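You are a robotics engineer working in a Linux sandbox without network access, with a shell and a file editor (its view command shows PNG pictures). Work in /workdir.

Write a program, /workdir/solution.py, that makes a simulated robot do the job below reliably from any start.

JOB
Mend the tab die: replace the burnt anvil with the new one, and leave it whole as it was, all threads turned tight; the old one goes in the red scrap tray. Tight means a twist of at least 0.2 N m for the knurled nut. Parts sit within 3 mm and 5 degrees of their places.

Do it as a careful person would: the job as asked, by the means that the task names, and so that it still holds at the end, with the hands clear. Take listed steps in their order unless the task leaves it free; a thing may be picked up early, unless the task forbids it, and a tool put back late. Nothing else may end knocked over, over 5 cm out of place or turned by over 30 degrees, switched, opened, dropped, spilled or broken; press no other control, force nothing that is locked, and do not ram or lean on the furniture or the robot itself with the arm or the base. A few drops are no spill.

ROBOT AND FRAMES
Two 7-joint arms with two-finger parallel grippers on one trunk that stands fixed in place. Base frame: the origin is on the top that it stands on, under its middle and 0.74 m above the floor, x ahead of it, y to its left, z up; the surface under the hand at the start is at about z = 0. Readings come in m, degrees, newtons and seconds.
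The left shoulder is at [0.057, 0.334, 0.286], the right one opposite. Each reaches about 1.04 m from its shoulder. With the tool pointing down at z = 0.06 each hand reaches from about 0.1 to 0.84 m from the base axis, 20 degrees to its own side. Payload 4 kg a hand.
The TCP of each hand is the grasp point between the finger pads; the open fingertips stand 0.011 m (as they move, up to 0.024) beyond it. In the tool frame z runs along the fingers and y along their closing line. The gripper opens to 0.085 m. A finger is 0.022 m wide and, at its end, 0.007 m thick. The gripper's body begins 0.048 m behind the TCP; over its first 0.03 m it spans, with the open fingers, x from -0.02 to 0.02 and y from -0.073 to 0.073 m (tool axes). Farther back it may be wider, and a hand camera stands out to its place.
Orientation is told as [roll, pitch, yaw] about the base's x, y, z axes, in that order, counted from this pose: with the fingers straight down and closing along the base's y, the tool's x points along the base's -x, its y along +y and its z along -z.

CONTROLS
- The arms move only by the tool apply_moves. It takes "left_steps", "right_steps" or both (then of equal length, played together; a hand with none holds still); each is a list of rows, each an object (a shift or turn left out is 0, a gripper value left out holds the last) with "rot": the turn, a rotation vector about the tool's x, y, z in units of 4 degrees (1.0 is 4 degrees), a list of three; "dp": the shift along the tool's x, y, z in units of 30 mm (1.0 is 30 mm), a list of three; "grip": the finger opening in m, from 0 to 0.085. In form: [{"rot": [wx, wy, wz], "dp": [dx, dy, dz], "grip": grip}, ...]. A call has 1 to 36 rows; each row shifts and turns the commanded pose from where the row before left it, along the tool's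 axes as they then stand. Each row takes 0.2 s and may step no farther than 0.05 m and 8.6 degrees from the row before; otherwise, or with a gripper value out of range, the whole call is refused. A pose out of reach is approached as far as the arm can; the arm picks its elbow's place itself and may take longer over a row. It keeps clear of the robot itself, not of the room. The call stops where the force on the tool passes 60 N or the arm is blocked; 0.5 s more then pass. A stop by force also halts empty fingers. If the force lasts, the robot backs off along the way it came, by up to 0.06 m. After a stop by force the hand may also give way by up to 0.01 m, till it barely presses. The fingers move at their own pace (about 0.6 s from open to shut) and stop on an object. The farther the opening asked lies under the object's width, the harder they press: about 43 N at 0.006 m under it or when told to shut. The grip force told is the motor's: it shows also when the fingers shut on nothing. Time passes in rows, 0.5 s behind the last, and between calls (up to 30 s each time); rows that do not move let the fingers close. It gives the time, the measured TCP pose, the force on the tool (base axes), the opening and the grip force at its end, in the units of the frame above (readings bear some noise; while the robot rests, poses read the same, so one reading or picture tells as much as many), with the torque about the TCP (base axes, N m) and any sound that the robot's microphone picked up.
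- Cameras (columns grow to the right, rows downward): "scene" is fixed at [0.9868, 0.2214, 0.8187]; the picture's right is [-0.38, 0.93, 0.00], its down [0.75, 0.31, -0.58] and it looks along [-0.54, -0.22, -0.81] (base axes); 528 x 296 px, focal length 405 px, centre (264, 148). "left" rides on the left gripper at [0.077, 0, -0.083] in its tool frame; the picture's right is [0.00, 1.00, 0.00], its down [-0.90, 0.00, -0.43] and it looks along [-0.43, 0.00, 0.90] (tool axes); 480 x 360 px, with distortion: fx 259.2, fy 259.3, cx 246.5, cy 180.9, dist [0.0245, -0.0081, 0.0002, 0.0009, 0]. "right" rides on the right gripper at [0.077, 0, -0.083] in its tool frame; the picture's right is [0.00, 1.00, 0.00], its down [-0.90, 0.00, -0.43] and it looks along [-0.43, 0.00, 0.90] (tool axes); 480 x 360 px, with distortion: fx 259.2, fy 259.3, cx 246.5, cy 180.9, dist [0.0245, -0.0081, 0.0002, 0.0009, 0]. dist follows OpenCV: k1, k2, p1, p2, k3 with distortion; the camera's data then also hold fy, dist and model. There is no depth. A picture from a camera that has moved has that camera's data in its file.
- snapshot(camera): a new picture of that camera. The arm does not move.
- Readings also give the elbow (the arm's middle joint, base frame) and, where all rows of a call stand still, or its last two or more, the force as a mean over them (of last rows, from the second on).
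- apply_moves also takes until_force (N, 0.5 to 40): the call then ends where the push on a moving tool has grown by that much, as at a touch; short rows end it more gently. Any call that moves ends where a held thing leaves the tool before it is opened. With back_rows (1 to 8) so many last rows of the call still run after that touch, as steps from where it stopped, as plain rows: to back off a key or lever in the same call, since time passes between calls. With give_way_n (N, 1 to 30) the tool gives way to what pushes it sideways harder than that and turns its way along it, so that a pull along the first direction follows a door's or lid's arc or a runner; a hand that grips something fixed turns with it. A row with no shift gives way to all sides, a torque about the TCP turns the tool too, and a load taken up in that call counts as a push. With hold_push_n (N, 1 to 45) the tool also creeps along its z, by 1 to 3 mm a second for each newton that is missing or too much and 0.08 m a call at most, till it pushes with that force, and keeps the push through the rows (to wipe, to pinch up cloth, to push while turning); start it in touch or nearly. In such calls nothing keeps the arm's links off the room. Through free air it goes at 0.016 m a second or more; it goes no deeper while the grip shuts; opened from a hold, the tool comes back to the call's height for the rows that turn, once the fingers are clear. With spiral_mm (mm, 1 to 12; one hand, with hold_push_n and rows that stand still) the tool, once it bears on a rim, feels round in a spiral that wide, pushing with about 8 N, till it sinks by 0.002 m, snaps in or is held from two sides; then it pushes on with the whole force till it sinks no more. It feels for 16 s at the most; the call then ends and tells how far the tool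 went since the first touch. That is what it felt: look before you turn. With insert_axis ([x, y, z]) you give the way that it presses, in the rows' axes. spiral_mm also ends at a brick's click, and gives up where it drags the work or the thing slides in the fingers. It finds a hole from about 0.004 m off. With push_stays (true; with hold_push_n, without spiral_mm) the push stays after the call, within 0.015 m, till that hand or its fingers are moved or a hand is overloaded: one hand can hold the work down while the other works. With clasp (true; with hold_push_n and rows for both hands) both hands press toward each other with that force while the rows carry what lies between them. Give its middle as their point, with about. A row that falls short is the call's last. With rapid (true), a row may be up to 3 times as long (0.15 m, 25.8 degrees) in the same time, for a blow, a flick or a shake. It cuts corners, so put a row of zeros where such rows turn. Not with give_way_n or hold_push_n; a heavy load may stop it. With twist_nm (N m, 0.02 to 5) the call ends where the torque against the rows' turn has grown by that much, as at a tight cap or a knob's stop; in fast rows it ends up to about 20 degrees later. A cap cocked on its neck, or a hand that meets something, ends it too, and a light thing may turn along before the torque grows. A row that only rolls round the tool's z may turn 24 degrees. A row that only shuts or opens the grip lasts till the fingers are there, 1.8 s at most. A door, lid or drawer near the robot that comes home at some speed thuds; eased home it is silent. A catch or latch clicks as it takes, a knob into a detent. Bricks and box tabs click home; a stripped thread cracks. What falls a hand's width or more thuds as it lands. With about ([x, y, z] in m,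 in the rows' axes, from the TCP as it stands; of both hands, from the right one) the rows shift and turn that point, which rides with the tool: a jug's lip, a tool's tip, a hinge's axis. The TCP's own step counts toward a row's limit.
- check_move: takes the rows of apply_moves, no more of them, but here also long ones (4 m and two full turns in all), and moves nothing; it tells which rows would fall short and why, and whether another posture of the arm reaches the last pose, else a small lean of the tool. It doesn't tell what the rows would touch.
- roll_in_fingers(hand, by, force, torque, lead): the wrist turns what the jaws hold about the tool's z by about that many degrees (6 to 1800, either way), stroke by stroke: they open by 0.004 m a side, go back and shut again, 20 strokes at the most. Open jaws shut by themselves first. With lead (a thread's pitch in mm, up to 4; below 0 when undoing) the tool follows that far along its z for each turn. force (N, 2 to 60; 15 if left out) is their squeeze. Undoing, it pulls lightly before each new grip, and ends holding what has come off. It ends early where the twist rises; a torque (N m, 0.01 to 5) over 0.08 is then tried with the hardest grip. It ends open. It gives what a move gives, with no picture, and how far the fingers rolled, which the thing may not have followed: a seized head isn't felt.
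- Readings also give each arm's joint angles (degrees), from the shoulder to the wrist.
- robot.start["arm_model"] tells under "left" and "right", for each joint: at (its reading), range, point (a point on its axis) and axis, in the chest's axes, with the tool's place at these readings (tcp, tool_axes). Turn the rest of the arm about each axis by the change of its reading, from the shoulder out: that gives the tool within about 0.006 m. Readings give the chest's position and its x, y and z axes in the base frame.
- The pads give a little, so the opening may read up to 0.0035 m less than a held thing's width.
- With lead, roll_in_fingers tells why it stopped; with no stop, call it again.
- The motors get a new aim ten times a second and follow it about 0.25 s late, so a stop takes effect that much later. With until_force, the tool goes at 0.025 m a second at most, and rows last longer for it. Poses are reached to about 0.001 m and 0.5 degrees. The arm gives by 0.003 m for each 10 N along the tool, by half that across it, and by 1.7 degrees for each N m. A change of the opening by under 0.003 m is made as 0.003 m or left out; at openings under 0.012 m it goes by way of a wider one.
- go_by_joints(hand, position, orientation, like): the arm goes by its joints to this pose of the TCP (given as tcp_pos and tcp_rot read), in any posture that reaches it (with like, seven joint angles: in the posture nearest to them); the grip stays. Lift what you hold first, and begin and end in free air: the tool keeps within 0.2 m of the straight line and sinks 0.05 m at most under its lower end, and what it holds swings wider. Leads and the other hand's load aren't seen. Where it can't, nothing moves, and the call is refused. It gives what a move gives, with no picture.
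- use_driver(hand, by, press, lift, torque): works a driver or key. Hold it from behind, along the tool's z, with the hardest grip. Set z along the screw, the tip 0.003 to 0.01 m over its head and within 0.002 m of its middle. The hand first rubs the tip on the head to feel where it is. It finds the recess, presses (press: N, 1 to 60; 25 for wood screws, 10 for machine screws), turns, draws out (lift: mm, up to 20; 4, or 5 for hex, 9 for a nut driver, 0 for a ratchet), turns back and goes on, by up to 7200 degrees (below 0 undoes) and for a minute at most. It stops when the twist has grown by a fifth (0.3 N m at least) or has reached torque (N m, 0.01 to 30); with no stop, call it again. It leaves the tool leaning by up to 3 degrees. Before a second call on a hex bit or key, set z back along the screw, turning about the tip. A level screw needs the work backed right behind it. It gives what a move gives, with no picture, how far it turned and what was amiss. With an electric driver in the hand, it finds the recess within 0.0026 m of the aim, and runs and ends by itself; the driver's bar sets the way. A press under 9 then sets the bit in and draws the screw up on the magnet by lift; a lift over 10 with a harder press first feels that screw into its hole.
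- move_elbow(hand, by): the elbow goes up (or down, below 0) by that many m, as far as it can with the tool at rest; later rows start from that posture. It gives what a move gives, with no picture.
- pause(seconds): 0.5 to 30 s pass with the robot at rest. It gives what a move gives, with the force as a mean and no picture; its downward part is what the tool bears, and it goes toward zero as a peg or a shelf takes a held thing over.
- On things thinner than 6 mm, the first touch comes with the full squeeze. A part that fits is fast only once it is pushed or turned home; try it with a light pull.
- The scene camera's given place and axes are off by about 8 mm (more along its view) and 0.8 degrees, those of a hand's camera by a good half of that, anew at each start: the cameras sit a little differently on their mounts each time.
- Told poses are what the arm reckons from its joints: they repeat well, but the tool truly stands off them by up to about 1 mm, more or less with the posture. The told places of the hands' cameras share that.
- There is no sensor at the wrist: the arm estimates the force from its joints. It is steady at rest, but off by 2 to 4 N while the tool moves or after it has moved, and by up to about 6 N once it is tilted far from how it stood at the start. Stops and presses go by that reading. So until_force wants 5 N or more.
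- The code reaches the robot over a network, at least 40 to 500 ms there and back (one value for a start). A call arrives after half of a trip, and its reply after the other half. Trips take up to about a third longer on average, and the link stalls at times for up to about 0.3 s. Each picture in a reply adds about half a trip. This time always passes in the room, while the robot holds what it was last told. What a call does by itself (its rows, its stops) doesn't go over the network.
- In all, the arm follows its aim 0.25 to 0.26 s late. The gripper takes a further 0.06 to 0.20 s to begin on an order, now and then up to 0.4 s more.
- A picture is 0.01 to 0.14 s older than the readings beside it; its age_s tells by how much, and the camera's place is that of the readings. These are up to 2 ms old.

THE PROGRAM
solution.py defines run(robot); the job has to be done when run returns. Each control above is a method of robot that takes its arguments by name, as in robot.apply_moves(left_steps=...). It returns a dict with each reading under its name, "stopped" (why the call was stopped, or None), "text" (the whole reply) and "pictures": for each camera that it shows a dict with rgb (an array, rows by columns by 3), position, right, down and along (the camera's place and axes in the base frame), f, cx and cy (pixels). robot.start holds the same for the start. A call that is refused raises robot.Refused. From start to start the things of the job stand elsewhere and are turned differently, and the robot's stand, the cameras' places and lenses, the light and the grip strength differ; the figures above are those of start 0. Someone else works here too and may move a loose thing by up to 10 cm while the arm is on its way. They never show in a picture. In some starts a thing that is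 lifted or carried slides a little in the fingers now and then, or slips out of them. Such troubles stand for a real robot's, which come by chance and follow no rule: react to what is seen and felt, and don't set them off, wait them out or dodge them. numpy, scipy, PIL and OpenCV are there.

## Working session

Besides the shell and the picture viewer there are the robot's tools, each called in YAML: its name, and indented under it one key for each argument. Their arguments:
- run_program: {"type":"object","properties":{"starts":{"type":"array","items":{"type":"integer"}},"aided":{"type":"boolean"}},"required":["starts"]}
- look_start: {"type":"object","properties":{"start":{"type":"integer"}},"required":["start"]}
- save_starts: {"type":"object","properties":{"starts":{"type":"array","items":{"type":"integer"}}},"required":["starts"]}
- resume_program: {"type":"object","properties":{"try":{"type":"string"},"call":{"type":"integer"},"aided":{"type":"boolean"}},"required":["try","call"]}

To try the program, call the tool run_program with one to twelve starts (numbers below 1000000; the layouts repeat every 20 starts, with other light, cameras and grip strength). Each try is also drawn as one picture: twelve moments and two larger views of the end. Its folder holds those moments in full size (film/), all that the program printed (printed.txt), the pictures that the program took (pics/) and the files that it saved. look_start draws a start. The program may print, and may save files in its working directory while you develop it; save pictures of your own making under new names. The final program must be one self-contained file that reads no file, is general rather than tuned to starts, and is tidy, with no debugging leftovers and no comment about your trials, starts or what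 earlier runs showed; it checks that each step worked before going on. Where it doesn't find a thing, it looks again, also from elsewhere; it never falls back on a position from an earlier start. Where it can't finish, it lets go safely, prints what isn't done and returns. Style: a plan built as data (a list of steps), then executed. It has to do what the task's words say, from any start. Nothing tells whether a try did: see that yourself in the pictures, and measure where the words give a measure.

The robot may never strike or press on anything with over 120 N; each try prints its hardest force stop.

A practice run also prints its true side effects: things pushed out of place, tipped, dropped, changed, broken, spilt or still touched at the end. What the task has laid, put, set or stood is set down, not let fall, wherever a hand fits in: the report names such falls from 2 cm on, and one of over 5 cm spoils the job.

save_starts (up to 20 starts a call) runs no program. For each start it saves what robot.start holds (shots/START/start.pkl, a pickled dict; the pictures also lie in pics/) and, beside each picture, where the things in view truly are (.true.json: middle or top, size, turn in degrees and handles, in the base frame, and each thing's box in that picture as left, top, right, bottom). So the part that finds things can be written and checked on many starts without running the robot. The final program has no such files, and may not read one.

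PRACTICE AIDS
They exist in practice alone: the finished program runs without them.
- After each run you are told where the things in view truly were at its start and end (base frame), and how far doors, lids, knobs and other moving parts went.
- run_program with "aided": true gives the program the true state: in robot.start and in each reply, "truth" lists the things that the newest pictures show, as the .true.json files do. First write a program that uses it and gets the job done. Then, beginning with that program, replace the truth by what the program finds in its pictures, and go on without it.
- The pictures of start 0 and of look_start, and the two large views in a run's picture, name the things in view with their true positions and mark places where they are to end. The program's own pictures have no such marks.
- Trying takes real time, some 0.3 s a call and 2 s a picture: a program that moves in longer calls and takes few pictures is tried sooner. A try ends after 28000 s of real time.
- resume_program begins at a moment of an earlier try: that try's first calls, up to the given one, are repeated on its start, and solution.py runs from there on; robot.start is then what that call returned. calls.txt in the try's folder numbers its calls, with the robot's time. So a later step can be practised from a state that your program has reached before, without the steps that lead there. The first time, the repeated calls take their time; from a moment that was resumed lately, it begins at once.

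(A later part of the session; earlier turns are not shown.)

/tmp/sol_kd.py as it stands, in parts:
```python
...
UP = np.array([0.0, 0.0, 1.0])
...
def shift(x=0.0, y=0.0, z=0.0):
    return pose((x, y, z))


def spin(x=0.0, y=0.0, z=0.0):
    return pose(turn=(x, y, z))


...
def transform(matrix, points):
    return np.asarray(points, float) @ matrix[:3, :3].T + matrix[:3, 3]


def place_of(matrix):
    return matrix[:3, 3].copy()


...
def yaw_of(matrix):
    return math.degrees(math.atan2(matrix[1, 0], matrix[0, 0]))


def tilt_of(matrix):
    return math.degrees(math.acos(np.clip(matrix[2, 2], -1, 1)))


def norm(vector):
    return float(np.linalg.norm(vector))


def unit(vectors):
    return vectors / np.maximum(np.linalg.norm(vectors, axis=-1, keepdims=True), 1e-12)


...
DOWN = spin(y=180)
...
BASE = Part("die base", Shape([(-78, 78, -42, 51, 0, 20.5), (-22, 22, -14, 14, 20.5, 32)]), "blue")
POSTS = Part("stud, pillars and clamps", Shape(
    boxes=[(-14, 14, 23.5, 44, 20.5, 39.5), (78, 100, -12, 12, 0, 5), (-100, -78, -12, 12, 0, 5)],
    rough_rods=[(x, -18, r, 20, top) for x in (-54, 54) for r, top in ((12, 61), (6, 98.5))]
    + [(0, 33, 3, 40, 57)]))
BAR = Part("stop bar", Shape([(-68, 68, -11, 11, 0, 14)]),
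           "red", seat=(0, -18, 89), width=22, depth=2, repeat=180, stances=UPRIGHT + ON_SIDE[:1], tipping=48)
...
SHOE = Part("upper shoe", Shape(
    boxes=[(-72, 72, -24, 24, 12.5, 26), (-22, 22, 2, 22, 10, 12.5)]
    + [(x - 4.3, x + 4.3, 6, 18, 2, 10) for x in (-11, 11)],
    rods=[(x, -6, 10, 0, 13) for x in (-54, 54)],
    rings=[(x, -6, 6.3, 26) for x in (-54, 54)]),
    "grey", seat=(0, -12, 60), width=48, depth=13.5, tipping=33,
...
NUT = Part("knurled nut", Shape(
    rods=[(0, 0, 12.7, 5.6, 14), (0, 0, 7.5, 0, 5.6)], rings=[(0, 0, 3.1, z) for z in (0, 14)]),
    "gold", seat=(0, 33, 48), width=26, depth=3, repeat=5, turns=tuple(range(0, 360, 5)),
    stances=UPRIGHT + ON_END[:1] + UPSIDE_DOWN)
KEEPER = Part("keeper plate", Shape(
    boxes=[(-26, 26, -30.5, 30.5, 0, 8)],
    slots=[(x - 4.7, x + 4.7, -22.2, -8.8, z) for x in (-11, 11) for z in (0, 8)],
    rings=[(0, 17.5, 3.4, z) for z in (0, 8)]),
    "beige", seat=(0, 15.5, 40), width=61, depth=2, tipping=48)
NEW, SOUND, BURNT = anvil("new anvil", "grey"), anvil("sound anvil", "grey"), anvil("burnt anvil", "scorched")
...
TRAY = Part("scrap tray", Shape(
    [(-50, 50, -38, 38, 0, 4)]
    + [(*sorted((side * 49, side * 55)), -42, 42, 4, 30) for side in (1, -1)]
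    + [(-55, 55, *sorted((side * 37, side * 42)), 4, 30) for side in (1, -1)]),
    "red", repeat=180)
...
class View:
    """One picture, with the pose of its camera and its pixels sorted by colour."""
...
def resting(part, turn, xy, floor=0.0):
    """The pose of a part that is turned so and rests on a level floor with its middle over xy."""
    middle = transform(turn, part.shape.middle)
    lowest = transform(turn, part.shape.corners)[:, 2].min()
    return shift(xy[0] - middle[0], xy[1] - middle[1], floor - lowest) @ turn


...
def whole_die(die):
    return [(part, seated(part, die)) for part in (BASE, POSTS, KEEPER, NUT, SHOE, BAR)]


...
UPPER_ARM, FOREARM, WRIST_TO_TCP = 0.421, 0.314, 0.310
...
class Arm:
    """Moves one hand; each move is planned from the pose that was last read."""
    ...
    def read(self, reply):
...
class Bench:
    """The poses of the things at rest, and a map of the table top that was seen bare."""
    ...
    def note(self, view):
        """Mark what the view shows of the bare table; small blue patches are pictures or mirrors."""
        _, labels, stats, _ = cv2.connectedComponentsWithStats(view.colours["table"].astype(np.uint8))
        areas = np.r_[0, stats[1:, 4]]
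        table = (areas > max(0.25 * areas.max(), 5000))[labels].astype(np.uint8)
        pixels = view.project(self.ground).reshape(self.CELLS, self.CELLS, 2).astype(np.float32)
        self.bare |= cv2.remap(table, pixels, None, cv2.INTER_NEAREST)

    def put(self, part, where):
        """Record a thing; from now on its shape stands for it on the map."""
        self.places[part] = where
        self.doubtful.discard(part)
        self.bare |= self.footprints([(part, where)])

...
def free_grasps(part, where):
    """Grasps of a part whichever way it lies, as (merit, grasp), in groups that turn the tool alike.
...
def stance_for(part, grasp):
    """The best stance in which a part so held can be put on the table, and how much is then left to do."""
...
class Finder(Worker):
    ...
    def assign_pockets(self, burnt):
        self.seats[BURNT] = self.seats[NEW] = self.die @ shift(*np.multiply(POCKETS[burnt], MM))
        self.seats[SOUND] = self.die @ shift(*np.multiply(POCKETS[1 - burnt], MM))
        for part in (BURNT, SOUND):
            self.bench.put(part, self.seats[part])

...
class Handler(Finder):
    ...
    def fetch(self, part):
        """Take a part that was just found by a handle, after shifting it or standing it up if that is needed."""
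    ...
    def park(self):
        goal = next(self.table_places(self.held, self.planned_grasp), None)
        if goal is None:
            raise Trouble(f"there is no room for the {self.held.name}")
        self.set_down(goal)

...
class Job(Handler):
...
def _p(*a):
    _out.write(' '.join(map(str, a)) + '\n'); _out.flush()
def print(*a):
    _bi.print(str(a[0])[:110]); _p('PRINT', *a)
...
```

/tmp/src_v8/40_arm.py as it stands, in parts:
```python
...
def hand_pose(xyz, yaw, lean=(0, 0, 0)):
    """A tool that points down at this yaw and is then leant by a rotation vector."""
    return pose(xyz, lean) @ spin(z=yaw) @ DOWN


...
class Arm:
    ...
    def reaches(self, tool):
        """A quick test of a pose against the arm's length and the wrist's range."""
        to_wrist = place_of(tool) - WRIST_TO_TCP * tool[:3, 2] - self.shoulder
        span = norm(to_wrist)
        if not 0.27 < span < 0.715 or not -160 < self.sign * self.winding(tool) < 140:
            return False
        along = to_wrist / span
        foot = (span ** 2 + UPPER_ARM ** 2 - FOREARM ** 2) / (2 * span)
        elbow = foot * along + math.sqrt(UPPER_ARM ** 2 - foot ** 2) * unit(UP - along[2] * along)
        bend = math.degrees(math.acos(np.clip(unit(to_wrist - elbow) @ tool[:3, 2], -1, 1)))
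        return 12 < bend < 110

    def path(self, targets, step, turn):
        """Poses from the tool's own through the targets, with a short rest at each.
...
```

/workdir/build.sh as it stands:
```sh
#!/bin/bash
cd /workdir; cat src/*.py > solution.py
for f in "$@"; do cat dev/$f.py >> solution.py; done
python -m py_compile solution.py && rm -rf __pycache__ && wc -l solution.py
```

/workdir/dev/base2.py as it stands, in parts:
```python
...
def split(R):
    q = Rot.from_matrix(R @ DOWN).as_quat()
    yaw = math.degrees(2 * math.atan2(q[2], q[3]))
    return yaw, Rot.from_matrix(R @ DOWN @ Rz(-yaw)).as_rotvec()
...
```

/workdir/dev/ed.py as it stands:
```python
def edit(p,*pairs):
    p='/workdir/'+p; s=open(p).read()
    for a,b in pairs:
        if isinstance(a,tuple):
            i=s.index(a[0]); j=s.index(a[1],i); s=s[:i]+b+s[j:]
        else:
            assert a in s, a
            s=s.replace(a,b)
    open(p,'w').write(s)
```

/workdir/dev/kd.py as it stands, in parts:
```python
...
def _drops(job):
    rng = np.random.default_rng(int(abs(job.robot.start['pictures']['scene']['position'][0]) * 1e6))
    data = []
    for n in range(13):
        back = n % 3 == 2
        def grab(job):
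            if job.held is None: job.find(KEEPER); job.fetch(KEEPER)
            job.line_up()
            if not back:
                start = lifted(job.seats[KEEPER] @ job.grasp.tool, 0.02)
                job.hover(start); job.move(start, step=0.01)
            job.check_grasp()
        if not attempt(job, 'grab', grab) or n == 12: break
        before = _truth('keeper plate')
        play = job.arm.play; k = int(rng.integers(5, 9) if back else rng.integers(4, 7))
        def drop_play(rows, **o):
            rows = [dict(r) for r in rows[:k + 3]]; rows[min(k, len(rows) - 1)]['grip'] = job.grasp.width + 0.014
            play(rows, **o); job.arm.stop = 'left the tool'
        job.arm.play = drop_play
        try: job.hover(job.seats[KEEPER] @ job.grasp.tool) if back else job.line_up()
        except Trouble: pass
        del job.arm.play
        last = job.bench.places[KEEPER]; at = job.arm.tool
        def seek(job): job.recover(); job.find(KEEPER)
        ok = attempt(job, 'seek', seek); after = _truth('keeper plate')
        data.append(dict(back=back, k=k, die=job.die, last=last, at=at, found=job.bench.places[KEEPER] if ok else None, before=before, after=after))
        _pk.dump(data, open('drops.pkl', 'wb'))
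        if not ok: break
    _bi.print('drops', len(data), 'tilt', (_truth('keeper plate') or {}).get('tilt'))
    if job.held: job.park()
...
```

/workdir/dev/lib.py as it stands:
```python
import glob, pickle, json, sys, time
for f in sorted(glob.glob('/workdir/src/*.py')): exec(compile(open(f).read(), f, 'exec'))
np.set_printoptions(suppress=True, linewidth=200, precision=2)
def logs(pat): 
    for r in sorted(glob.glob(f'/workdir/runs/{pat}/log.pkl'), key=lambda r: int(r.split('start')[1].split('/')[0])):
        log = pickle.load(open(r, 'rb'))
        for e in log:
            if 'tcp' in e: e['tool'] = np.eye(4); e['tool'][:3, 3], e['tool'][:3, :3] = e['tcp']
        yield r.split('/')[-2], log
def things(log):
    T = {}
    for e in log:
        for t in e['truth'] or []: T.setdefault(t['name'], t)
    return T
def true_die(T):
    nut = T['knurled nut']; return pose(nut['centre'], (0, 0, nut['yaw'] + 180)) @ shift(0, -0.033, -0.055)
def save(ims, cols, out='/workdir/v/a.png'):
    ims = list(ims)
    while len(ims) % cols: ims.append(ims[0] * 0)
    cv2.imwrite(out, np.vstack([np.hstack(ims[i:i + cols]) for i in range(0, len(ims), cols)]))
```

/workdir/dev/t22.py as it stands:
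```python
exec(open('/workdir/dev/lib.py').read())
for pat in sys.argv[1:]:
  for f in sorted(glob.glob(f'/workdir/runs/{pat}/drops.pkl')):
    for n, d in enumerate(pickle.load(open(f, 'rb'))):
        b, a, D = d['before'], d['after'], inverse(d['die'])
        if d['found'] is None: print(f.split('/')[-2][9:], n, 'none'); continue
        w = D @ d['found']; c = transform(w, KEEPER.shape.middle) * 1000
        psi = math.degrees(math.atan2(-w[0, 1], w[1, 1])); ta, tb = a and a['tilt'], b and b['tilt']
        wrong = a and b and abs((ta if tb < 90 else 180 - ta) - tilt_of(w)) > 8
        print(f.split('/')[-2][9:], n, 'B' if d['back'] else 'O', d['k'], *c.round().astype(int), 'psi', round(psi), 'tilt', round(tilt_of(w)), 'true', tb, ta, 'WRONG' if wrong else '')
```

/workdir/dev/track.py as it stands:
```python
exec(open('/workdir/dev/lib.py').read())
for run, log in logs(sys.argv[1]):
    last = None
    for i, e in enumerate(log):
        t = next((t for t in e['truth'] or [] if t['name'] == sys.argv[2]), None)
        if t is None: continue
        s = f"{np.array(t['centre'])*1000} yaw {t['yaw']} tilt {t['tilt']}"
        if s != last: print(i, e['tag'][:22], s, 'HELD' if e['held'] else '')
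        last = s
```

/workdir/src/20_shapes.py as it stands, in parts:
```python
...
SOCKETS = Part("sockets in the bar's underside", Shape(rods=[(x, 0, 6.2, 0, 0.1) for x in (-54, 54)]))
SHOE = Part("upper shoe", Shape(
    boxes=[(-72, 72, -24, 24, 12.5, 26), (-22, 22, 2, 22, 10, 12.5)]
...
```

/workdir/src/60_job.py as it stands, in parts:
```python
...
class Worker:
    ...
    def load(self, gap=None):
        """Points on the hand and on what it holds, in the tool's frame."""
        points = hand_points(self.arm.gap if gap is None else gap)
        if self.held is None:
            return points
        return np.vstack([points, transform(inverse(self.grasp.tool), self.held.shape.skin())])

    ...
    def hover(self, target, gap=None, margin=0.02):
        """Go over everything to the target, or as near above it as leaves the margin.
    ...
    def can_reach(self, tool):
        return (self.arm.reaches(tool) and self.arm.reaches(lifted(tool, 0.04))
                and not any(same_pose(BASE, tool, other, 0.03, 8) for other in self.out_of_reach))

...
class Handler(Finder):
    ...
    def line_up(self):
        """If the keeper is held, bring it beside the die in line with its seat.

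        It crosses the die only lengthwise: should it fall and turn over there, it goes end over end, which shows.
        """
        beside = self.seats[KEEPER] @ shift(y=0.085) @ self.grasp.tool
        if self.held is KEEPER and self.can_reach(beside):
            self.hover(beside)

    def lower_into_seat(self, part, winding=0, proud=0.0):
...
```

View /workdir/runs/044_start2315/film.png

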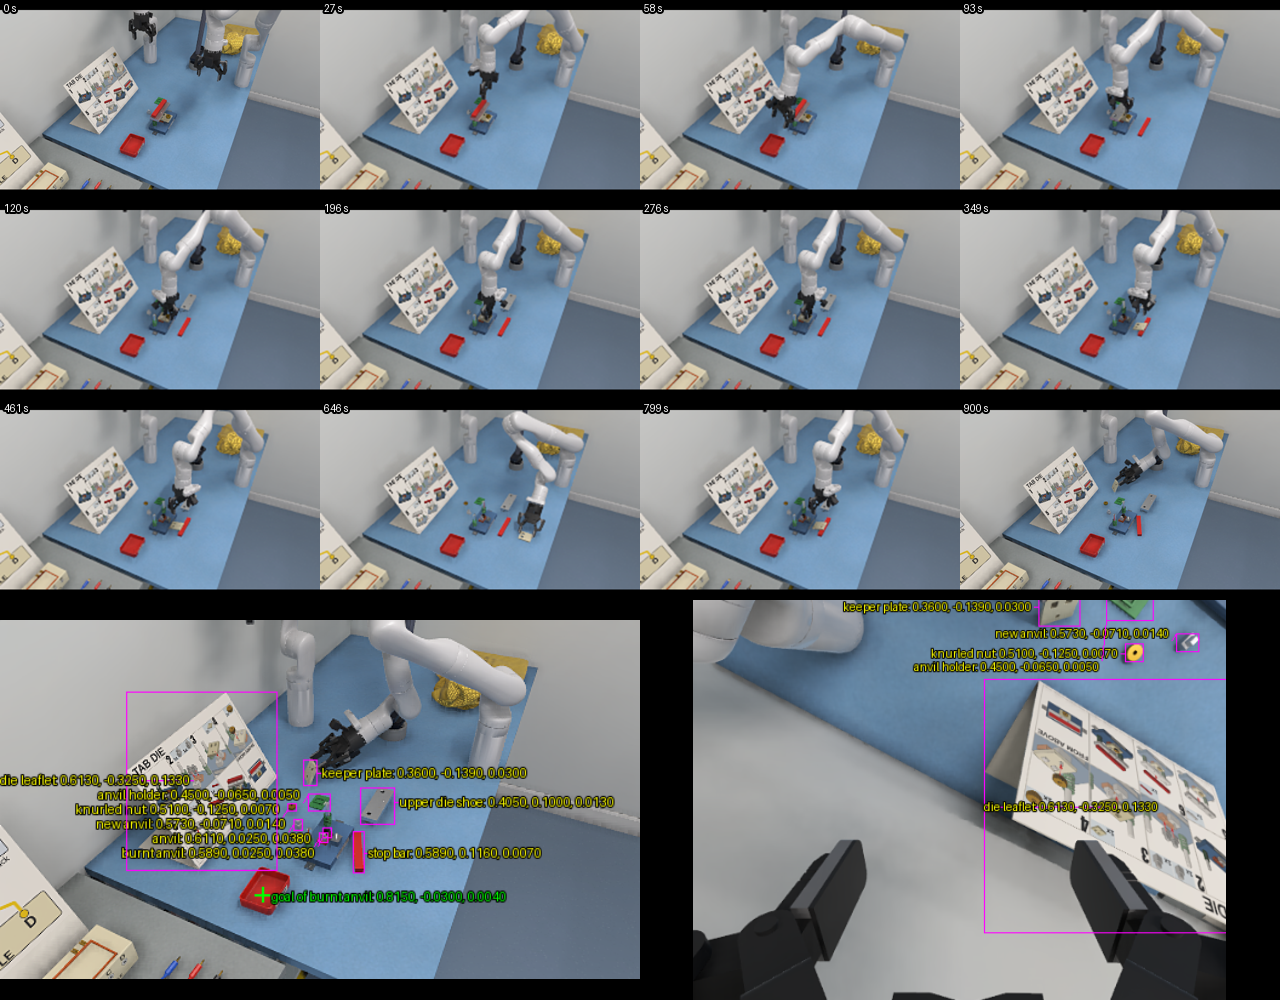

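```bash
cd /workdir; ./build.sh; python dev/track.py 043_start2315 'stop bar' | head; python dev/track.py 043_start2315 'keeper plate' | awk '$1>=56 && $1<=74'
```

```text
1764 solution.py
0 find the die [600.   7.  96.] yaw 180.0 tilt 0 
13 take off the stop bar [585. 145.  31.] yaw -180.0 tilt 0 HELD
14 take off the stop bar [585. 145.   7.] yaw -180.0 tilt 0 
71 grab [589. 116.   7.] yaw -155.0 tilt 0 
114 grab [586. 123.   7.] yaw -159.0 tilt 0 HELD
193 grab [585. 131.   7.] yaw -160.0 tilt 0 HELD
222 seek [585. 132.   7.] yaw -161.0 tilt 0 
243 grab [585. 131.   7.] yaw -161.0 tilt 0 
261 grab [586. 131.   7.] yaw -161.0 tilt 0 HELD
58 grab [720. 231.   4.] yaw -178.0 tilt 0 
62 grab [600.  41.  64.] yaw 180.0 tilt 0 HELD
63 seek [596. 122.  14.] yaw -180.0 tilt 161 
68 grab [585. 205.  55.] yaw 45.0 tilt 89 HELD
69 grab [586. 204.  31.] yaw 45.0 tilt 90 
71 grab [432.  30.   4.] yaw 102.0 tilt 0 
```

```bash
cd /workdir && cat > solution.py <<'E'
def run(robot):
    s = robot.start
    print(s['left_tcp_pos'], s['left_tcp_rot'], s['left_joint angles'])
    def go(tag, **kw):
        try:
            r = robot.go_by_joints(hand='left', **kw); print(tag, 'ok', r['left_joint angles'], r['left_finger_gap'], r['stopped']); return True
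        except robot.Refused as e: print(tag, 'refused', str(e)[:260]); return False
    like = [10, 15, 0, 70, 0, 100, 0]
    home = dict(position=[0.478, 0.285, 0.44], orientation=[0, 0, 170])
    if go('home', like=like, **home): return
    for tag, kw in (('low', dict(position=[0.478, 0.285, 0.3], orientation=[0, 0, 170], like=like)),
                    ('mid', dict(position=[0.45, 0.05, 0.3], orientation=[0, 0, 150], like=like)),
                    ('nolike', home)):
        if go(tag, **kw): go('home', like=like, **home); return
E
```

```text
(no output)
```

resume_program:
  try: "043_start2315"
  call: 287
  aided: true

```text
start 2315: the program ran to its end; ended at 905 s after 4 calls; force stops 0; side effects: die keeper is still touched; picture: runs/045_start2315/film.png
truly, at the start (base frame, m): anvil middle [0.611, 0.025, 0.038], turned -180.0 degrees; new anvil middle [0.573, -0.071, 0.014], turned -10.0 degrees; keeper plate middle [0.6, 0.041, 0.044], turned -180.0 degrees; upper die shoe middle [0.6, 0.013, 0.073], turned -180.0 degrees; knurled nut middle [0.6, 0.058, 0.055], turned -180.0 degrees; stop bar middle [0.6, 0.007, 0.096], turned 180.0 degrees; burnt anvil middle [0.589, 0.025, 0.038], turned -180.0 degrees; red scrap tray top [0.815, -0.03, 0.004], turned -177.0 degrees; die leaflet middle [0.613, -0.325, 0.133], turned -178.0 degrees; anvil holder middle [0.45, -0.065, 0.005], turned 180.0 degrees
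truly, at the end (base frame, m): anvil middle [0.611, 0.025, 0.038], turned -180.0 degrees; new anvil middle [0.573, -0.071, 0.014], turned -10.0 degrees; keeper plate middle [0.348, -0.124, 0.441], turned 45.0 degrees; upper die shoe middle [0.405, 0.1, 0.013], turned -180.0 degrees; knurled nut middle [0.51, -0.125, 0.007], turned -172.0 degrees; stop bar middle [0.585, 0.145, 0.007], turned -180.0 degrees; burnt anvil middle [0.589, 0.025, 0.038], turned -180.0 degrees; red scrap tray top [0.815, -0.03, 0.004], turned -177.0 degrees
[0.3411, -0.1175, 0.4401] [-0.1, 59.8, 135.2] [43.7, -2.2, -25.6, 112.6, -119.6, -23.8, 108.1]
home refused it found no way there; nothing moved
low refused it found no way there; nothing moved
mid refused it found no way there; nothing moved
nolike refused it found no way there; nothing moved
```

```bash
cd /workdir && ./build.sh && cat dev/t4.py; for f in runs/0[34]*/out.txt; do grep -o 'J -\?[0-9]* -\?[0-9]* -\?[0-9]* -\?[0-9]*' $f | awk -v f=$(basename $(dirname $f)) '{t=($2<-15||$3>100||$3<-100||$4<0); if(t&&!p) n++; p=t} END{if(n) printf "%s:%d ", f, n}'; done; echo; grep -c "stays where it is" runs/0[34]*/out.txt | grep -v ':0'
```

```text
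1764 solution.py
exec(open('/workdir/dev/t3.py').read().split("if __name__")[0])
class FakeArm(Arm):
    def __init__(s):
        s.side='left'; s.sign=1; s.shoulder=np.array([0.057,0.334,0.286]); s.gap=0.085
    def can_follow(s, t): return True
def plan(run, i, part, where):
    e = next(logs(run))[1][i]
    job = Job(None); job.arm = FakeArm(); job.die = e['places']['die base']; job.bench = Bench(place_of(job.die)); job.bench.bare[:] = 1
    job.seats = dict(whole_die(job.die)); job.assign_pockets(0)
    for n, w in e['places'].items(): job.bench.put(P[n], w)
    job.bench.put(POSTS, job.die); job.bench.put(part, job.die @ where)
    def take(p, g):
        w = job.bench.places.pop(p); t = inverse(job.die) @ w @ g.tool
        print('  take width %.1f slack %.0f lean %.0f' % (g.width * 1000, g.slack * 1000, tilt_of(t @ DOWN)), 'tips in part', (transform(g.tool, [0, 0, tip_length(g.width)]) * 1000).round(), end=''); job.g = g
    def down(goal):
        print(' -> up', goal[2, :3].round(), 'lean', round(tilt_of(goal @ job.g.tool @ DOWN)), place_of(goal), '%.1f s' % (time.time() - t0)); job.bench.put(part, goal if goal[2,2] < 0.6 or goal[2,2] > 0.99 else resting(part, spin(z=yaw_of(goal)), place_of(goal)))
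    job.take = take; job.set_down = down; job.find = lambda p: None
    t0 = time.time()
    try: job.fetch(part); print(' done')
    except Trouble as t: print('  ', t)
if __name__ == '__main__':
  for part in (BAR, SHOE, NUT, BURNT):
    for st, yaw in ((spin(x=57.5) if part is SHOE else spin(x=90), 20), (spin(x=57.5) if part is SHOE else spin(x=90), 200), (spin(x=-90), 100), (spin(x=180), 0), (spin(y=90), 200)):
        print(part.name, turn_of(st), yaw); plan('018_start0', 30, part, resting(part, spin(z=yaw) @ st, (-0.13, -0.13)))
030_start1025:1 030_start1029:37 030_start1031:2 032_start1060:1 032_start1070:1 035_start2000:1 035_start2002:1 035_start2007:3 035_start2011:1 035_start2013:1 037_start2002:1 040_start2104:1 042_start2202:1 042_start2203:3 042_start2204:4 042_start2207:2 043_start2304:9 043_start2315:16 
runs/043_start2315/out.txt:22
```

```bash
cd /workdir && nproc && ls runs | grep -E '^03[012]' | tr '\n' ' ' && cat > dev/t23.py <<'E'
import os; os.environ['OMP_NUM_THREADS']=os.environ['OPENBLAS_NUM_THREADS']='1'
exec(open('/workdir/dev/lib.py').read()); cv2.setNumThreads(1)
if len(sys.argv) > 2: exec(open(sys.argv[2]).read())
P = {p.name: p for p in (BASE, POSTS, BAR, SHOE, NUT, KEEPER, NEW, BURNT, SOUND, TRAY)}
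class FakeArm(Arm):
    def __init__(s): s.side='left'; s.sign=1; s.shoulder=np.array([0.057,0.334,0.286]); s.gap=0.085
    def can_follow(s, t): return True
def flex(arm, tool):
    w = place_of(tool) - WRIST_TO_TCP * tool[:3, 2] - arm.shoulder; span = norm(w); a = w / span
    foot = (span ** 2 + UPPER_ARM ** 2 - FOREARM ** 2) / (2 * span); el = foot * a + math.sqrt(max(UPPER_ARM ** 2 - foot ** 2, 0)) * unit(UP - a[2] * a)
    f = unit(w - el); side = unit(np.cross(UP, w)); return tool[:3, 2] @ np.cross(side, f)
SC = {}
for run in ('032_start1060', '032_start1075', '030_start1029', '032_start1063'):
    log = next(logs(run))[1]; i = max(i for i, e in enumerate(log) if e['tag'].startswith('tell')); e = log[i]
    b = Bench(place_of(e['places']['die base']))
    for x in log[1:i + 1]:
        if x['gap']: b.note(View(x['pic'], x['gap'], e['mount'], e['tint']))
    SC[run] = e['places'], b.bare
def plan(case):
    run, name, si, yaw = case; part = P[name]; places, bare = SC[run]
    job = Job(None); job.arm = FakeArm(); job.die = places['die base']; job.bench = Bench(place_of(job.die)); job.bench.bare[:] = bare
    job.seats = dict(whole_die(job.die)); job.assign_pockets(0)
    for n, w in places.items(): job.bench.put(P[n], w)
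    job.bench.put(part, resting(part, job.die @ spin(z=yaw) @ ST[name][si], transform(places[name], part.shape.middle)))
    steps = []
    def take(p, g): job.w = job.bench.places.pop(p); job.g = g; steps.append([flex(job.arm, job.w @ g.tool), 1, 0, tilt_of(job.w @ g.tool @ DOWN), 0])
    def down(goal):
        steps[-1][1:3] = flex(job.arm, goal @ job.g.tool), norm((goal - job.w)[:2, 3]); steps[-1][4] = tilt_of(goal @ job.g.tool @ DOWN)
        if 0.5 < goal[2, 2] < 0.99: goal = resting(part, spin(z=yaw_of(goal)), place_of(goal))
        job.bench.put(part, goal)
    job.take = take; job.set_down = down; job.find = lambda p: None; t0 = time.process_time()
    try: job.fetch(part); ok = True
    except Trouble: ok = False
    return case, ok, np.array(steps).reshape(-1, 5), time.process_time() - t0
ST = {'keeper plate': [spin(x=180), spin(x=90), spin()], 'upper shoe': [spin(x=57.5), spin(x=-90), spin(x=180)], 'stop bar': [spin(x=90), spin(x=180), spin()],
      'knurled nut': [spin(x=180), spin(x=90)], 'new anvil': [spin(x=90), spin(y=90)]}
cases = [(r, n, si, yaw + 22 * k) for k, r in enumerate(SC) for n in ST for si in range(len(ST[n])) for yaw in (10, 130, 250)]
import multiprocessing as mp
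with mp.Pool(int(os.environ.get('J', 4))) as pool: R = pool.map(plan, cases, 1)
pickle.dump(R, open(f'/tmp/chain_{sys.argv[1]}.pkl', 'wb'))
for n in ST:
    for si in range(len(ST[n])):
        r = [x for x in R if x[0][1:3] == (n, si)]; good = [x[2] for x in r if x[1]]; S = np.vstack(good + [np.zeros((0, 5))]); mv = S[S[:, 2] > 0]
        print(f"{n[:12]:12} {si} ok {len(good)}/{len(r)} regrasps {np.mean([len(g) - 1 for g in good] or [0]):.1f} twisted {sum((g[:, :2] < 0).any() for g in good)} carry {mv[:, 2].mean() if len(mv) else 0:.2f} lean {mv[:, 3].mean() if len(mv) else 0:.0f}/{mv[:, 4].mean() if len(mv) else 0:.0f} cpu {max(x[3] for x in r):.0f}")
E
J=$(nproc) timeout 570 python dev/t23.py now
```

```text
2
030_start1020 030_start1022 030_start1025 030_start1027 030_start1029 030_start1031 030_start1033 030_start1036 031_start1042 031_start1048 031_start1049 031_start1053 032_start1060 032_start1061 032_start1063 032_start1064 032_start1066 032_start1070 032_start1072 032_start1074 032_start1075 032_start1077 032_start1078 032_start1079 
```

```bash
cd /workdir && pkill -f t23.py; sed -i "s/for run in ('032_start1060', '032_start1075', '030_start1029', '032_start1063')/for run in ('032_start1060', '032_start1075', '030_start1029')/; s/for yaw in (10, 130, 250)/for yaw in (10, 190)/; s/yaw + 22 \* k/yaw + 60 * k/" dev/t23.py && cat > /tmp/prof.py <<'E'
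import sys; sys.argv=['x','p']
exec(open('/workdir/dev/t23.py').read().split('import multiprocessing')[0])
import cProfile,pstats
pr=cProfile.Profile(); pr.enable(); print(plan(('032_start1075','keeper plate',0,10))); pr.disable()
pstats.Stats(pr).sort_stats('cumtime').print_stats(16)
E
timeout 500 python /tmp/prof.py | cut -c1-150
```

```text
(('032_start1075', 'keeper plate', 0, 10), True, array([[ 0.19, -0.16,  0.37, 30.  , 60.  ],
       [ 0.95, -0.89,  0.33, 36.  , 54.  ],
       [ 0.71,  1.  ,  0.  ,  0.  ,  0.  ]]), 10.950445578)
         6767416 function calls (6766344 primitive calls) in 11.059 seconds

   Ordered by: cumulative time
   List reduced from 304 to 16 due to restriction <16>

   ncalls  tottime  percall  cumtime  percall filename:lineno(function)
        1    0.000    0.000   11.059   11.059 <string>:19(plan)
        1    0.007    0.007   11.047   11.047 /workdir/src/60_job.py:329(fetch)
        2    0.005    0.002   10.972    5.486 /workdir/src/60_job.py:339(rearrange)
       60    0.028    0.000    5.116    0.085 /workdir/src/60_job.py:356(usable)
     4003    0.039    0.000    3.653    0.001 /workdir/src/60_job.py:82(fits)
       90    1.409    0.016    3.309    0.037 /workdir/src/55_grasps.py:36(free_grasps)
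        6    0.000    0.000    2.484    0.414 /workdir/src/60_job.py:346(<genexpr>)
        6    0.012    0.002    2.484    0.414 /workdir/src/60_job.py:366(table_places)
     6091    0.013    0.000    1.912    0.000 /workdir/src/60_job.py:78(can_reach)
    10267    0.129    0.000    1.844    0.000 /workdir/src/40_arm.py:74(reaches)
      388    0.071    0.000    1.792    0.005 /workdir/src/50_bench.py:98(open_along)
       87    0.042    0.000    1.571    0.018 /workdir/src/50_bench.py:76(hills)
   576103    1.540    0.000    1.540    0.000 {method 'reduce' of 'numpy.ufunc' objects}
     8719    0.017    0.000    1.450    0.000 /workdir/src/40_arm.py:65(winding)
     8719    0.242    0.000    1.407    0.000 /workdir/src/40_arm.py:26(yaw_and_lean)
       20    0.141    0.007    1.216    0.061 /workdir/src/50_bench.py:108(open_places)
```

```bash
cd /workdir && cat > /tmp/v_strict.py <<'E'
_r = Arm.reaches
Arm.reaches = lambda s, t: _r(s, t) and flex(s, t) > 0.0
E
(J=2 python dev/t23.py now > /tmp/c_now.txt 2>&1; J=2 python dev/t23.py strict /tmp/v_strict.py > /tmp/c_strict.txt 2>&1); cat /tmp/c_now.txt /tmp/c_strict.txt
```

```text
Still running in the background as job /tmp/bash_jobs.1000/e8b43a9861b9 (pid 10641).
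```

```bash
cat /tmp/c_now.txt; echo; cat /tmp/c_strict.txt
```

```text
keeper plate 0 ok 6/6 regrasps 2.7 twisted 6 carry 0.28 lean 27/41 cpu 20
keeper plate 1 ok 6/6 regrasps 1.0 twisted 2 carry 0.32 lean 21/49 cpu 14
keeper plate 2 ok 6/6 regrasps 0.3 twisted 0 carry 0.30 lean 33/33 cpu 6
upper shoe   0 ok 6/6 regrasps 1.2 twisted 2 carry 0.20 lean 29/53 cpu 26
upper shoe   1 ok 6/6 regrasps 1.0 twisted 2 carry 0.23 lean 30/62 cpu 3
upper shoe   2 ok 6/6 regrasps 2.2 twisted 5 carry 0.20 lean 34/57 cpu 40
stop bar     0 ok 6/6 regrasps 1.0 twisted 0 carry 0.19 lean 18/45 cpu 4
stop bar     1 ok 6/6 regrasps 2.3 twisted 6 carry 0.22 lean 31/57 cpu 27
stop bar     2 ok 6/6 regrasps 0.0 twisted 0 carry 0.00 lean 0/0 cpu 0
knurled nut  0 ok 3/6 regrasps 3.3 twisted 3 carry 0.22 lean 25/29 cpu 65
knurled nut  1 ok 6/6 regrasps 2.2 twisted 4 carry 0.22 lean 21/42 cpu 45
new anvil    0 ok 6/6 regrasps 2.0 twisted 4 carry 0.29 lean 20/40 cpu 16
new anvil    1 ok 6/6 regrasps 1.7 twisted 4 carry 0.22 lean 23/31 cpu 8

keeper plate 0 ok 6/6 regrasps 3.0 twisted 0 carry 0.21 lean 22/38 cpu 20
keeper plate 1 ok 6/6 regrasps 1.0 twisted 0 carry 0.28 lean 21/49 cpu 14
keeper plate 2 ok 6/6 regrasps 0.3 twisted 0 carry 0.30 lean 33/33 cpu 7
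upper shoe   0 ok 6/6 regrasps 1.2 twisted 0 carry 0.17 lean 29/53 cpu 29
upper shoe   1 ok 6/6 regrasps 1.2 twisted 0 carry 0.22 lean 31/60 cpu 26
upper shoe   2 ok 6/6 regrasps 2.0 twisted 0 carry 0.28 lean 33/57 cpu 21
stop bar     0 ok 6/6 regrasps 1.0 twisted 0 carry 0.19 lean 18/45 cpu 5
stop bar     1 ok 6/6 regrasps 2.2 twisted 0 carry 0.28 lean 30/58 cpu 22
stop bar     2 ok 6/6 regrasps 0.0 twisted 0 carry 0.00 lean 0/0 cpu 0
knurled nut  0 ok 3/6 regrasps 3.3 twisted 0 carry 0.22 lean 26/28 cpu 50
knurled nut  1 ok 6/6 regrasps 2.2 twisted 0 carry 0.19 lean 21/42 cpu 35
new anvil    0 ok 6/6 regrasps 2.0 twisted 0 carry 0.30 lean 20/40 cpu 14
new anvil    1 ok 6/6 regrasps 1.7 twisted 0 carry 0.20 lean 18/36 cpu 7
```

```bash
cd /workdir && cat > /tmp/e.py <<'E'
import sys; sys.path.insert(0,'/workdir/dev')
from ed import edit
edit('src/40_arm.py',
('''"""A quick test of a pose against the arm's length and the wrist's range."""''','''"""A quick test of a pose against the arm's length and the wrist's range, short of bending backward."""'''),
('''        bend = math.degrees(math.acos(np.clip(unit(to_wrist - elbow) @ tool[:3, 2], -1, 1)))
        return 12 < bend < 110
''','''        forearm = unit(to_wrist - elbow)
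        bend = math.degrees(math.acos(np.clip(forearm @ tool[:3, 2], -1, 1)))
        return 12 < bend < 110 and np.cross(forearm, tool[:3, 2]) @ np.cross(UP, along) > 0
'''))
edit('src/60_job.py',
('''        beside = self.seats[KEEPER] @ shift(y=0.085) @ self.grasp.tool
        if self.held is KEEPER and self.can_reach(beside):
            self.hover(beside)
''','''        for side in (0.085, -0.105) if self.held is KEEPER else ():
            beside = self.seats[KEEPER] @ shift(y=side) @ self.grasp.tool
            if self.can_reach(beside):
                return self.hover(beside)
'''))
E
python /tmp/e.py; cat > /tmp/q.py <<'E'
import sys; sys.argv=['x','p']
exec(open('/workdir/dev/t23.py').read().split('import multiprocessing')[0])
arm=FakeArm(); rng=np.random.default_rng(0); bad=0
for _ in range(3000):
    t=hand_pose([rng.uniform(.25,.8),rng.uniform(-.2,.5),.05],rng.uniform(0,360),np.r_[rng.uniform(-45,45,2),0])
    bad+= arm.reaches(t) and flex(arm,t)<0
print('bad',bad)
for c,ok,s,t in pickle.load(open('/tmp/chain_strict.pkl','rb')):
    if c[1]=='knurled nut' and c[2]==0: print(c,ok,s[:,3:].round().tolist())
g=list(free_grasps(NUT, resting(NUT,spin(x=180),(0.5,0.1))))
import collections
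C=collections.Counter()
for grp in g:
    for m,gr in grp:
        st,rest=stance_for(NUT,gr); C[(round(tilt_of(resting(NUT,spin(x=180),(0.5,0.1))@gr.tool@DOWN)),rest)]+=1
print(sorted(C.items(),key=str))
E
python /tmp/q.py
```

```text
bad 0
('032_start1060', 'knurled nut', 0, 10) True [[60.0, 30.0], [0.0, 0.0], [30.0, 60.0], [0.0, 0.0]]
('032_start1060', 'knurled nut', 0, 190) True [[60.0, 30.0], [0.0, 0.0], [30.0, 60.0], [0.0, 0.0]]
('032_start1075', 'knurled nut', 0, 70) False [[0.0, 0.0], [0.0, 0.0], [0.0, 0.0], [0.0, 0.0], [54.0, 36.0], [30.0, 60.0]]
('032_start1075', 'knurled nut', 0, 250) False [[0.0, 0.0], [0.0, 0.0], [0.0, 0.0], [0.0, 0.0], [54.0, 36.0], [30.0, 60.0]]
('030_start1029', 'knurled nut', 0, 130) True [[0.0, 0.0], [0.0, 0.0], [54.0, 36.0], [30.0, 60.0], [0.0, 0.0]]
('030_start1029', 'knurled nut', 0, 310) False [[0.0, 0.0], [0.0, 0.0], [0.0, 0.0], [0.0, 0.0], [0.0, 0.0], [54.0, 36.0]]
[((0, 3), 440), ((0, None), 1036), ((18, 3), 360), ((18, None), 2676), ((30, 1.5), 268), ((30, 2), 268), ((30, 3), 288), ((30, None), 2312), ((36, 1.5), 264), ((36, 2), 260), ((36, 3), 332), ((36, None), 2336), ((54, 1.5), 244), ((54, 2), 264), ((54, 3), 404), ((54, None), 2232), ((60, 1.5), 256), ((60, 2), 272), ((60, 3), 480), ((60, None), 2112)]
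```

```bash
cd /workdir && cat > /tmp/q.py <<'E'
import sys; sys.argv=['x','p']
exec(open('/workdir/dev/t23.py').read().split('import multiprocessing')[0])
_tp=Job.table_places
def tp(self,part,grasp):
    g=list(itertools.islice(_tp(self,part,grasp),8)); w=self.bench.places[part]
    print(' at',(place_of(w)*1000).round()[:2],'lean',round(tilt_of(w@grasp.tool@DOWN)),'rest',stance_for(part,grasp)[1],'goals',len(g),end=';')
    return iter(g)
Job.table_places=tp
_us=Job.usable; ALL=[]
def us(self,*a):
    r=list(_us(self,*a)); ALL.extend((round(m,2),stance_for(a[0],g)[1]) for m,g in r); return r
Job.usable=us
_re=Job.rearrange
def re_(self,p):
    ALL.clear(); _re(self,p); print('\n  best per rest',{k:(max(m for m,r in ALL if r==k),sum(r==k for m,r in ALL)) for k in {r for _,r in ALL}})
Job.rearrange=re_
plan(('032_start1075','knurled nut',0,70))
E
timeout 500 python /tmp/q.py | cut -c1-420
```

```text
 at [ 512. -125.] lean 0 rest 3 goals 8;
  best per rest {3: (np.float64(-1.62), 54)}
 at [ 526. -140.] lean 0 rest 3 goals 8;
  best per rest {3: (np.float64(-1.62), 53)}
 at [421.  10.] lean 0 rest 3 goals 8;
  best per rest {3: (np.float64(-1.62), 72)}
 at [601. 295.] lean 0 rest 3 goals 8; at [601. 295.] lean 0 rest 3 goals 8;
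  best per rest {3: (np.float64(-1.62), 75)}
 at [601. 220.] lean 54 rest 2 goals 6;
  best per rest {2: (np.float64(-1.19), 2), 3: (np.float64(-1.62), 81)}
 at [ 386. -155.] lean 30 rest 0 goals 4;
  best per rest {0: (np.float64(0.77), 20), 1.5: (np.float64(-0.27), 1), 2: (np.float64(-0.4), 85), 3: (np.float64(-1.64), 10)}
```

```bash
cd /workdir && python - <<'E'
import sys; sys.path.insert(0,'/workdir/dev')
from ed import edit
edit('dev/kd.py',("        del job.arm.play\n","        del job.arm.play\n        if job.held: _p('NO DROP'); job.park(); continue\n"),('range(13)','range(11)'),('n == 12','n == 10'))
E
./build.sh hooks kd
```

```text
1867 solution.py
```

run_program:
  starts: [2409,2408,2415,2403]
  aided: true

```text
start 2409: the program ran to its end; ended at 1694 s after 569 calls; force stops 0; side effects: none; picture: runs/046_start2409/film.png
truly, at the start (base frame, m): new anvil middle [0.418, 0.131, 0.014], turned 145.0 degrees; keeper plate middle [0.325, 0.241, 0.044], turned -135.0 degrees; upper die shoe middle [0.344, 0.221, 0.073], turned -135.0 degrees; knurled nut middle [0.313, 0.253, 0.055], turned -135.0 degrees; stop bar middle [0.349, 0.217, 0.096], turned -135.0 degrees; red scrap tray top [0.527, 0.343, 0.004], turned -132.0 degrees; die leaflet middle [0.529, -0.07, 0.133], turned -143.0 degrees; anvil holder middle [0.293, 0.06, 0.005], turned -135.0 degrees; yellow plug middle [0.659, 0.58, 0.007], turned 135.0 degrees; black plug middle [0.681, 0.532, 0.007], turned 135.0 degrees; scrap tray middle [0.527, 0.343, 0.015], turned -132.0 degrees; red plug middle [0.714, 0.494, 0.007], turned 135.0 degrees
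truly, at the end (base frame, m): anvil middle [0.343, 0.237, 0.038], turned -135.0 degrees; new anvil middle [0.418, 0.131, 0.014], turned 145.0 degrees; keeper plate middle [0.381, 0.05, 0.004], turned 1.0 degrees; upper die shoe middle [0.381, 0.426, 0.013], turned -135.0 degrees; knurled nut middle [0.456, 0.245, 0.007], turned -94.0 degrees; stop bar middle [0.517, 0.2, 0.007], turned -135.0 degrees; burnt anvil middle [0.328, 0.222, 0.038], turned -135.0 degrees; red scrap tray top [0.527, 0.343, 0.004], turned -132.0 degrees; anvil holder middle [0.293, 0.06, 0.005], turned -135.0 degrees; die leaflet middle [0.529, -0.07, 0.133], turned -143.0 degrees; scrap tray middle [0.527, 0.343, 0.015], turned -132.0 degrees
grab: the keeper plate slipped out of the fingers
grab: the keeper plate slipped out of the fingers
drops 10 tilt 1
The die is mended.

start 2408: the program ran to its end; ended at 1622 s after 568 calls; force stops 0; side effects: none; picture: runs/046_start2408/film.png
truly, at the start (base frame, m): anvil middle [0.379, 0.273, 0.038], turned -135.0 degrees; new anvil middle [0.468, 0.262, 0.014], turned -96.0 degrees; keeper plate middle [0.36, 0.276, 0.044], turned -135.0 degrees; upper die shoe middle [0.38, 0.257, 0.073], turned -135.0 degrees; knurled nut middle [0.348, 0.288, 0.055], turned -135.0 degrees; stop bar middle [0.384, 0.252, 0.096], turned -135.0 degrees; burnt anvil middle [0.364, 0.257, 0.038], turned -135.0 degrees; red scrap tray top [0.562, 0.378, 0.004], turned -132.0 degrees; die leaflet middle [0.582, -0.001, 0.133], turned -119.0 degrees; anvil holder middle [0.329, 0.095, 0.005], turned -135.0 degrees; scrap tray middle [0.562, 0.378, 0.015], turned -132.0 degrees
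truly, at the end (base frame, m): anvil middle [0.379, 0.273, 0.038], turned -135.0 degrees; new anvil middle [0.468, 0.262, 0.014], turned -96.0 degrees; keeper plate middle [0.236, 0.054, 0.004], turned -135.0 degrees; upper die shoe middle [0.386, 0.444, 0.013], turned -135.0 degrees; knurled nut middle [0.461, 0.4, 0.007], turned -105.0 degrees; stop bar middle [0.462, 0.16, 0.007], turned -135.0 degrees; burnt anvil middle [0.364, 0.258, 0.038], turned -135.0 degrees; red scrap tray top [0.562, 0.378, 0.004], turned -132.0 degrees; anvil holder middle [0.329, 0.095, 0.005], turned -135.0 degrees; die leaflet middle [0.582, -0.001, 0.133], turned -119.0 degrees
grab: the keeper plate slipped out of the fingers
grab: the keeper plate slipped out of the fingers
grab: the hand did not get there
grab: the keeper plate slipped out of the fingers
drops 10 tilt 0
The die is mended.

start 2415: the program ran to its end; ended at 1922 s after 661 calls; force stops 0; side effects: none; picture: runs/046_start2415/film.png
truly, at the start (base frame, m): new anvil middle [0.573, -0.071, 0.014], turned -10.0 degrees; keeper plate middle [0.6, 0.041, 0.044], turned -180.0 degrees; upper die shoe middle [0.6, 0.013, 0.073], turned -180.0 degrees; knurled nut middle [0.6, 0.058, 0.055], turned -180.0 degrees; stop bar middle [0.6, 0.007, 0.096], turned 180.0 degrees; red scrap tray top [0.815, -0.03, 0.004], turned -177.0 degrees; die leaflet middle [0.613, -0.325, 0.133], turned -178.0 degrees; anvil holder middle [0.45, -0.065, 0.005], turned 180.0 degrees
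truly, at the end (base frame, m): anvil middle [0.611, 0.025, 0.038], turned -180.0 degrees; new anvil middle [0.573, -0.071, 0.014], turned -10.0 degrees; keeper plate middle [0.72, 0.175, 0.004], turned 180.0 degrees; upper die shoe middle [0.405, 0.1, 0.013], turned -179.0 degrees; knurled nut middle [0.51, -0.125, 0.007], turned -175.0 degrees; stop bar middle [0.583, 0.145, 0.007], turned -178.0 degrees; red scrap tray top [0.815, -0.03, 0.004], turned -177.0 degrees; scrap tray middle [0.815, -0.03, 0.015], turned -177.0 degrees; anvil holder middle [0.45, -0.065, 0.005], turned 180.0 degrees
grab: the keeper plate slipped out of the fingers
grab: the keeper plate slipped out of the fingers
grab: the keeper plate slipped out of the fingers
grab: the keeper plate slipped out of the fingers
grab: the keeper plate slipped out of the fingers
grab: the place for the keeper plate is no longer free
drops 10 tilt 0
The die is mended.

start 2403: the program ran to its end; ended at 1284 s after 460 calls; force stops 0; side effects: none; picture: runs/046_start2403/film.png
truly, at the start (base frame, m): anvil middle [0.561, 0.075, 0.038], turned -180.0 degrees; new anvil middle [0.474, -0.117, 0.014], turned 171.0 degrees; keeper plate middle [0.55, 0.091, 0.044], turned -180.0 degrees; upper die shoe middle [0.55, 0.063, 0.073], turned -180.0 degrees; knurled nut middle [0.55, 0.108, 0.055], turned -180.0 degrees; stop bar middle [0.55, 0.057, 0.096], turned 180.0 degrees; burnt anvil middle [0.539, 0.075, 0.038], turned -180.0 degrees; red scrap tray top [0.765, 0.02, 0.004], turned -177.0 degrees; die leaflet middle [0.524, -0.276, 0.133], turned 174.0 degrees; anvil holder middle [0.4, -0.015, 0.005], turned 180.0 degrees
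truly, at the end (base frame, m): anvil middle [0.561, 0.075, 0.038], turned -180.0 degrees; new anvil middle [0.474, -0.117, 0.014], turned 171.0 degrees; keeper plate middle [0.296, -0.075, 0.004], turned 90.0 degrees; upper die shoe middle [0.536, 0.209, 0.013], turned -180.0 degrees; knurled nut middle [0.4, 0.12, 0.007], turned -179.0 degrees; stop bar middle [0.551, -0.046, 0.007], turned -180.0 degrees; burnt anvil middle [0.54, 0.075, 0.038], turned 180.0 degrees; red scrap tray top [0.765, 0.02, 0.004], turned -177.0 degrees; anvil holder middle [0.4, -0.015, 0.005], turned 180.0 degrees; die leaflet middle [0.524, -0.276, 0.133], turned 174.0 degrees
grab: the hand did not get there
grab: the keeper plate slipped out of the fingers
grab: the place for the keeper plate is no longer free
grab: the hand did not get there
grab: the hand did not get there
grab: the hand did not get there
grab: the hand did not get there
grab: the hand did not get there
grab: the hand did not get there
drops 5 tilt 48
drops: the hand did not get there
grab: the hand did not get there
grab: the hand did not get there
grab: the hand did not get there
grab: the hand did not get there
grab: the hand did not get there
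grab: the hand did not get there
grab: the hand did not get there
drops 0 tilt 48
drops: the hand did not get there
grab: the hand did not get there
grab: the hand did not get there
grab: the hand did not get there
grab: the hand did not get there
grab: the hand did not get there
grab: the hand did not get there
grab: the hand did not get there
drops 0 tilt 48
drops: the hand did not get there
grab: the hand did not get there
grab: the hand did not get there
grab: the hand did not get there
grab: the hand did not get there
grab: the hand did not get there
grab: the hand did not get there
grab: the hand did not get there
drops 0 tilt 48
drops: the hand did not get there
grab: the hand did not get there
grab: the hand did not get there
grab: the hand did not get there
grab: the hand did not get there
grab: the hand did not get there
grab: the hand did not get there
grab: the hand did not get there
drops 0 tilt 48
drops: the hand did not get there
grab: the hand did not get there
grab: the hand did not get there
grab: the hand did not get there
grab: the hand did not get there
grab: the hand did not get there
grab: the hand did not get there
grab: the hand did not get there
drops 0 tilt 48
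drops: the hand did not get there
grab: the hand did not get there
grab: the hand did not get there
grab: the hand did not get there
grab: the hand did not get there
grab: the hand did not get there
grab: the hand did not get there
grab: the hand did not get there
drops 0 tilt 48
drops: the hand did not get there
Not done: drops.
```

```bash
cd /workdir && python dev/t22.py '046_*'; for f in runs/046*/out.txt; do grep -o 'J -\?[0-9]* -\?[0-9]* -\?[0-9]* -\?[0-9]*' $f | awk -v f=$(basename $(dirname $f)) '{t=($2<-15||$3>100||$3<-100||$4<0); if(t&&!p) n++; p=t} END{printf "%s:twisted %d ", f, n}'; grep -c "NO DROP" $f; done
```

```text
2403 0 O 5 13 93 21 psi 159 tilt 151 true 0 152 
2403 1 O 6 2 94 21 psi 0 tilt 34 true 0 34 
2403 2 B 6 9 89 19 psi 180 tilt 150 true 0 150 
2403 3 O 4 -10 -66 18 psi 21 tilt 21 true 0 21 
2403 4 B 6 5 92 20 psi 180 tilt 147 true 0 148 
2408 0 O 4 21 -58 18 psi -90 tilt 31 true 0 31 
2408 1 O 5 3 -77 4 psi -5 tilt 0 true 0 0 
2408 2 B 7 0 -107 13 psi -171 tilt 165 true 1 165 
2408 3 O 4 -1 -57 20 psi -21 tilt 25 true 0 25 
2408 4 O 5 2 -93 4 psi 178 tilt 180 true 0 180 
2408 5 B 8 -276 -122 4 psi 47 tilt 0 true 92 0 WRONG
2408 6 O 4 0 -78 4 psi -166 tilt 180 true 0 180 
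2408 7 O 4 0 -64 17 psi 0 tilt 24 true 1 25 
2408 8 B 6 -2 -98 13 psi 161 tilt 168 true 0 168 
2408 9 O 4 9 -57 20 psi 19 tilt 25 true 0 25 
2409 0 O 6 -10 -96 18 psi -3 tilt 28 true 0 28 
2409 1 O 5 -9 -97 19 psi 161 tilt 150 true 0 150 
2409 2 B 6 17 -96 4 psi -129 tilt 180 true 0 180 
2409 3 O 6 1 -57 18 psi 0 tilt 28 true 0 29 
2409 4 O 4 3 -59 18 psi 0 tilt 27 true 0 28 
2409 5 B 8 -2 -3 57 psi 0 tilt 1 true 0 0 
2409 6 O 6 -8 -77 4 psi 2 tilt 0 true 1 0 
2409 7 O 6 10 -67 16 psi 1 tilt 22 true 0 23 
2409 8 B 6 -4 -74 17 psi -29 tilt 18 true 0 18 
2409 9 O 6 2 -64 17 psi 0 tilt 24 true 1 25 
2415 0 O 4 -7 94 13 psi 179 tilt 162 true 0 162 
2415 1 O 5 2 87 13 psi -170 tilt 166 true 0 166 
2415 2 B 7 1 16 54 psi 4 tilt 11 true 1 11 
2415 3 O 5 0 86 12 psi -1 tilt 15 true 0 15 
2415 4 O 6 2 85 12 psi -5 tilt 14 true 1 14 
2415 5 B 6 14 95 14 psi 155 tilt 165 true 0 164 
2415 6 O 5 -8 102 16 psi -176 tilt 158 true 0 158 
2415 7 O 5 1 116 18 psi 179 tilt 180 true 1 180 
2415 8 B 8 -150 17 31 psi 142 tilt 90 true 90 90 
2415 9 O 4 0 96 14 psi 163 tilt 164 true 0 164 
046_start2403:twisted 0 1
046_start2408:twisted 0 0
046_start2409:twisted 0 0
046_start2415:twisted 4 0
```

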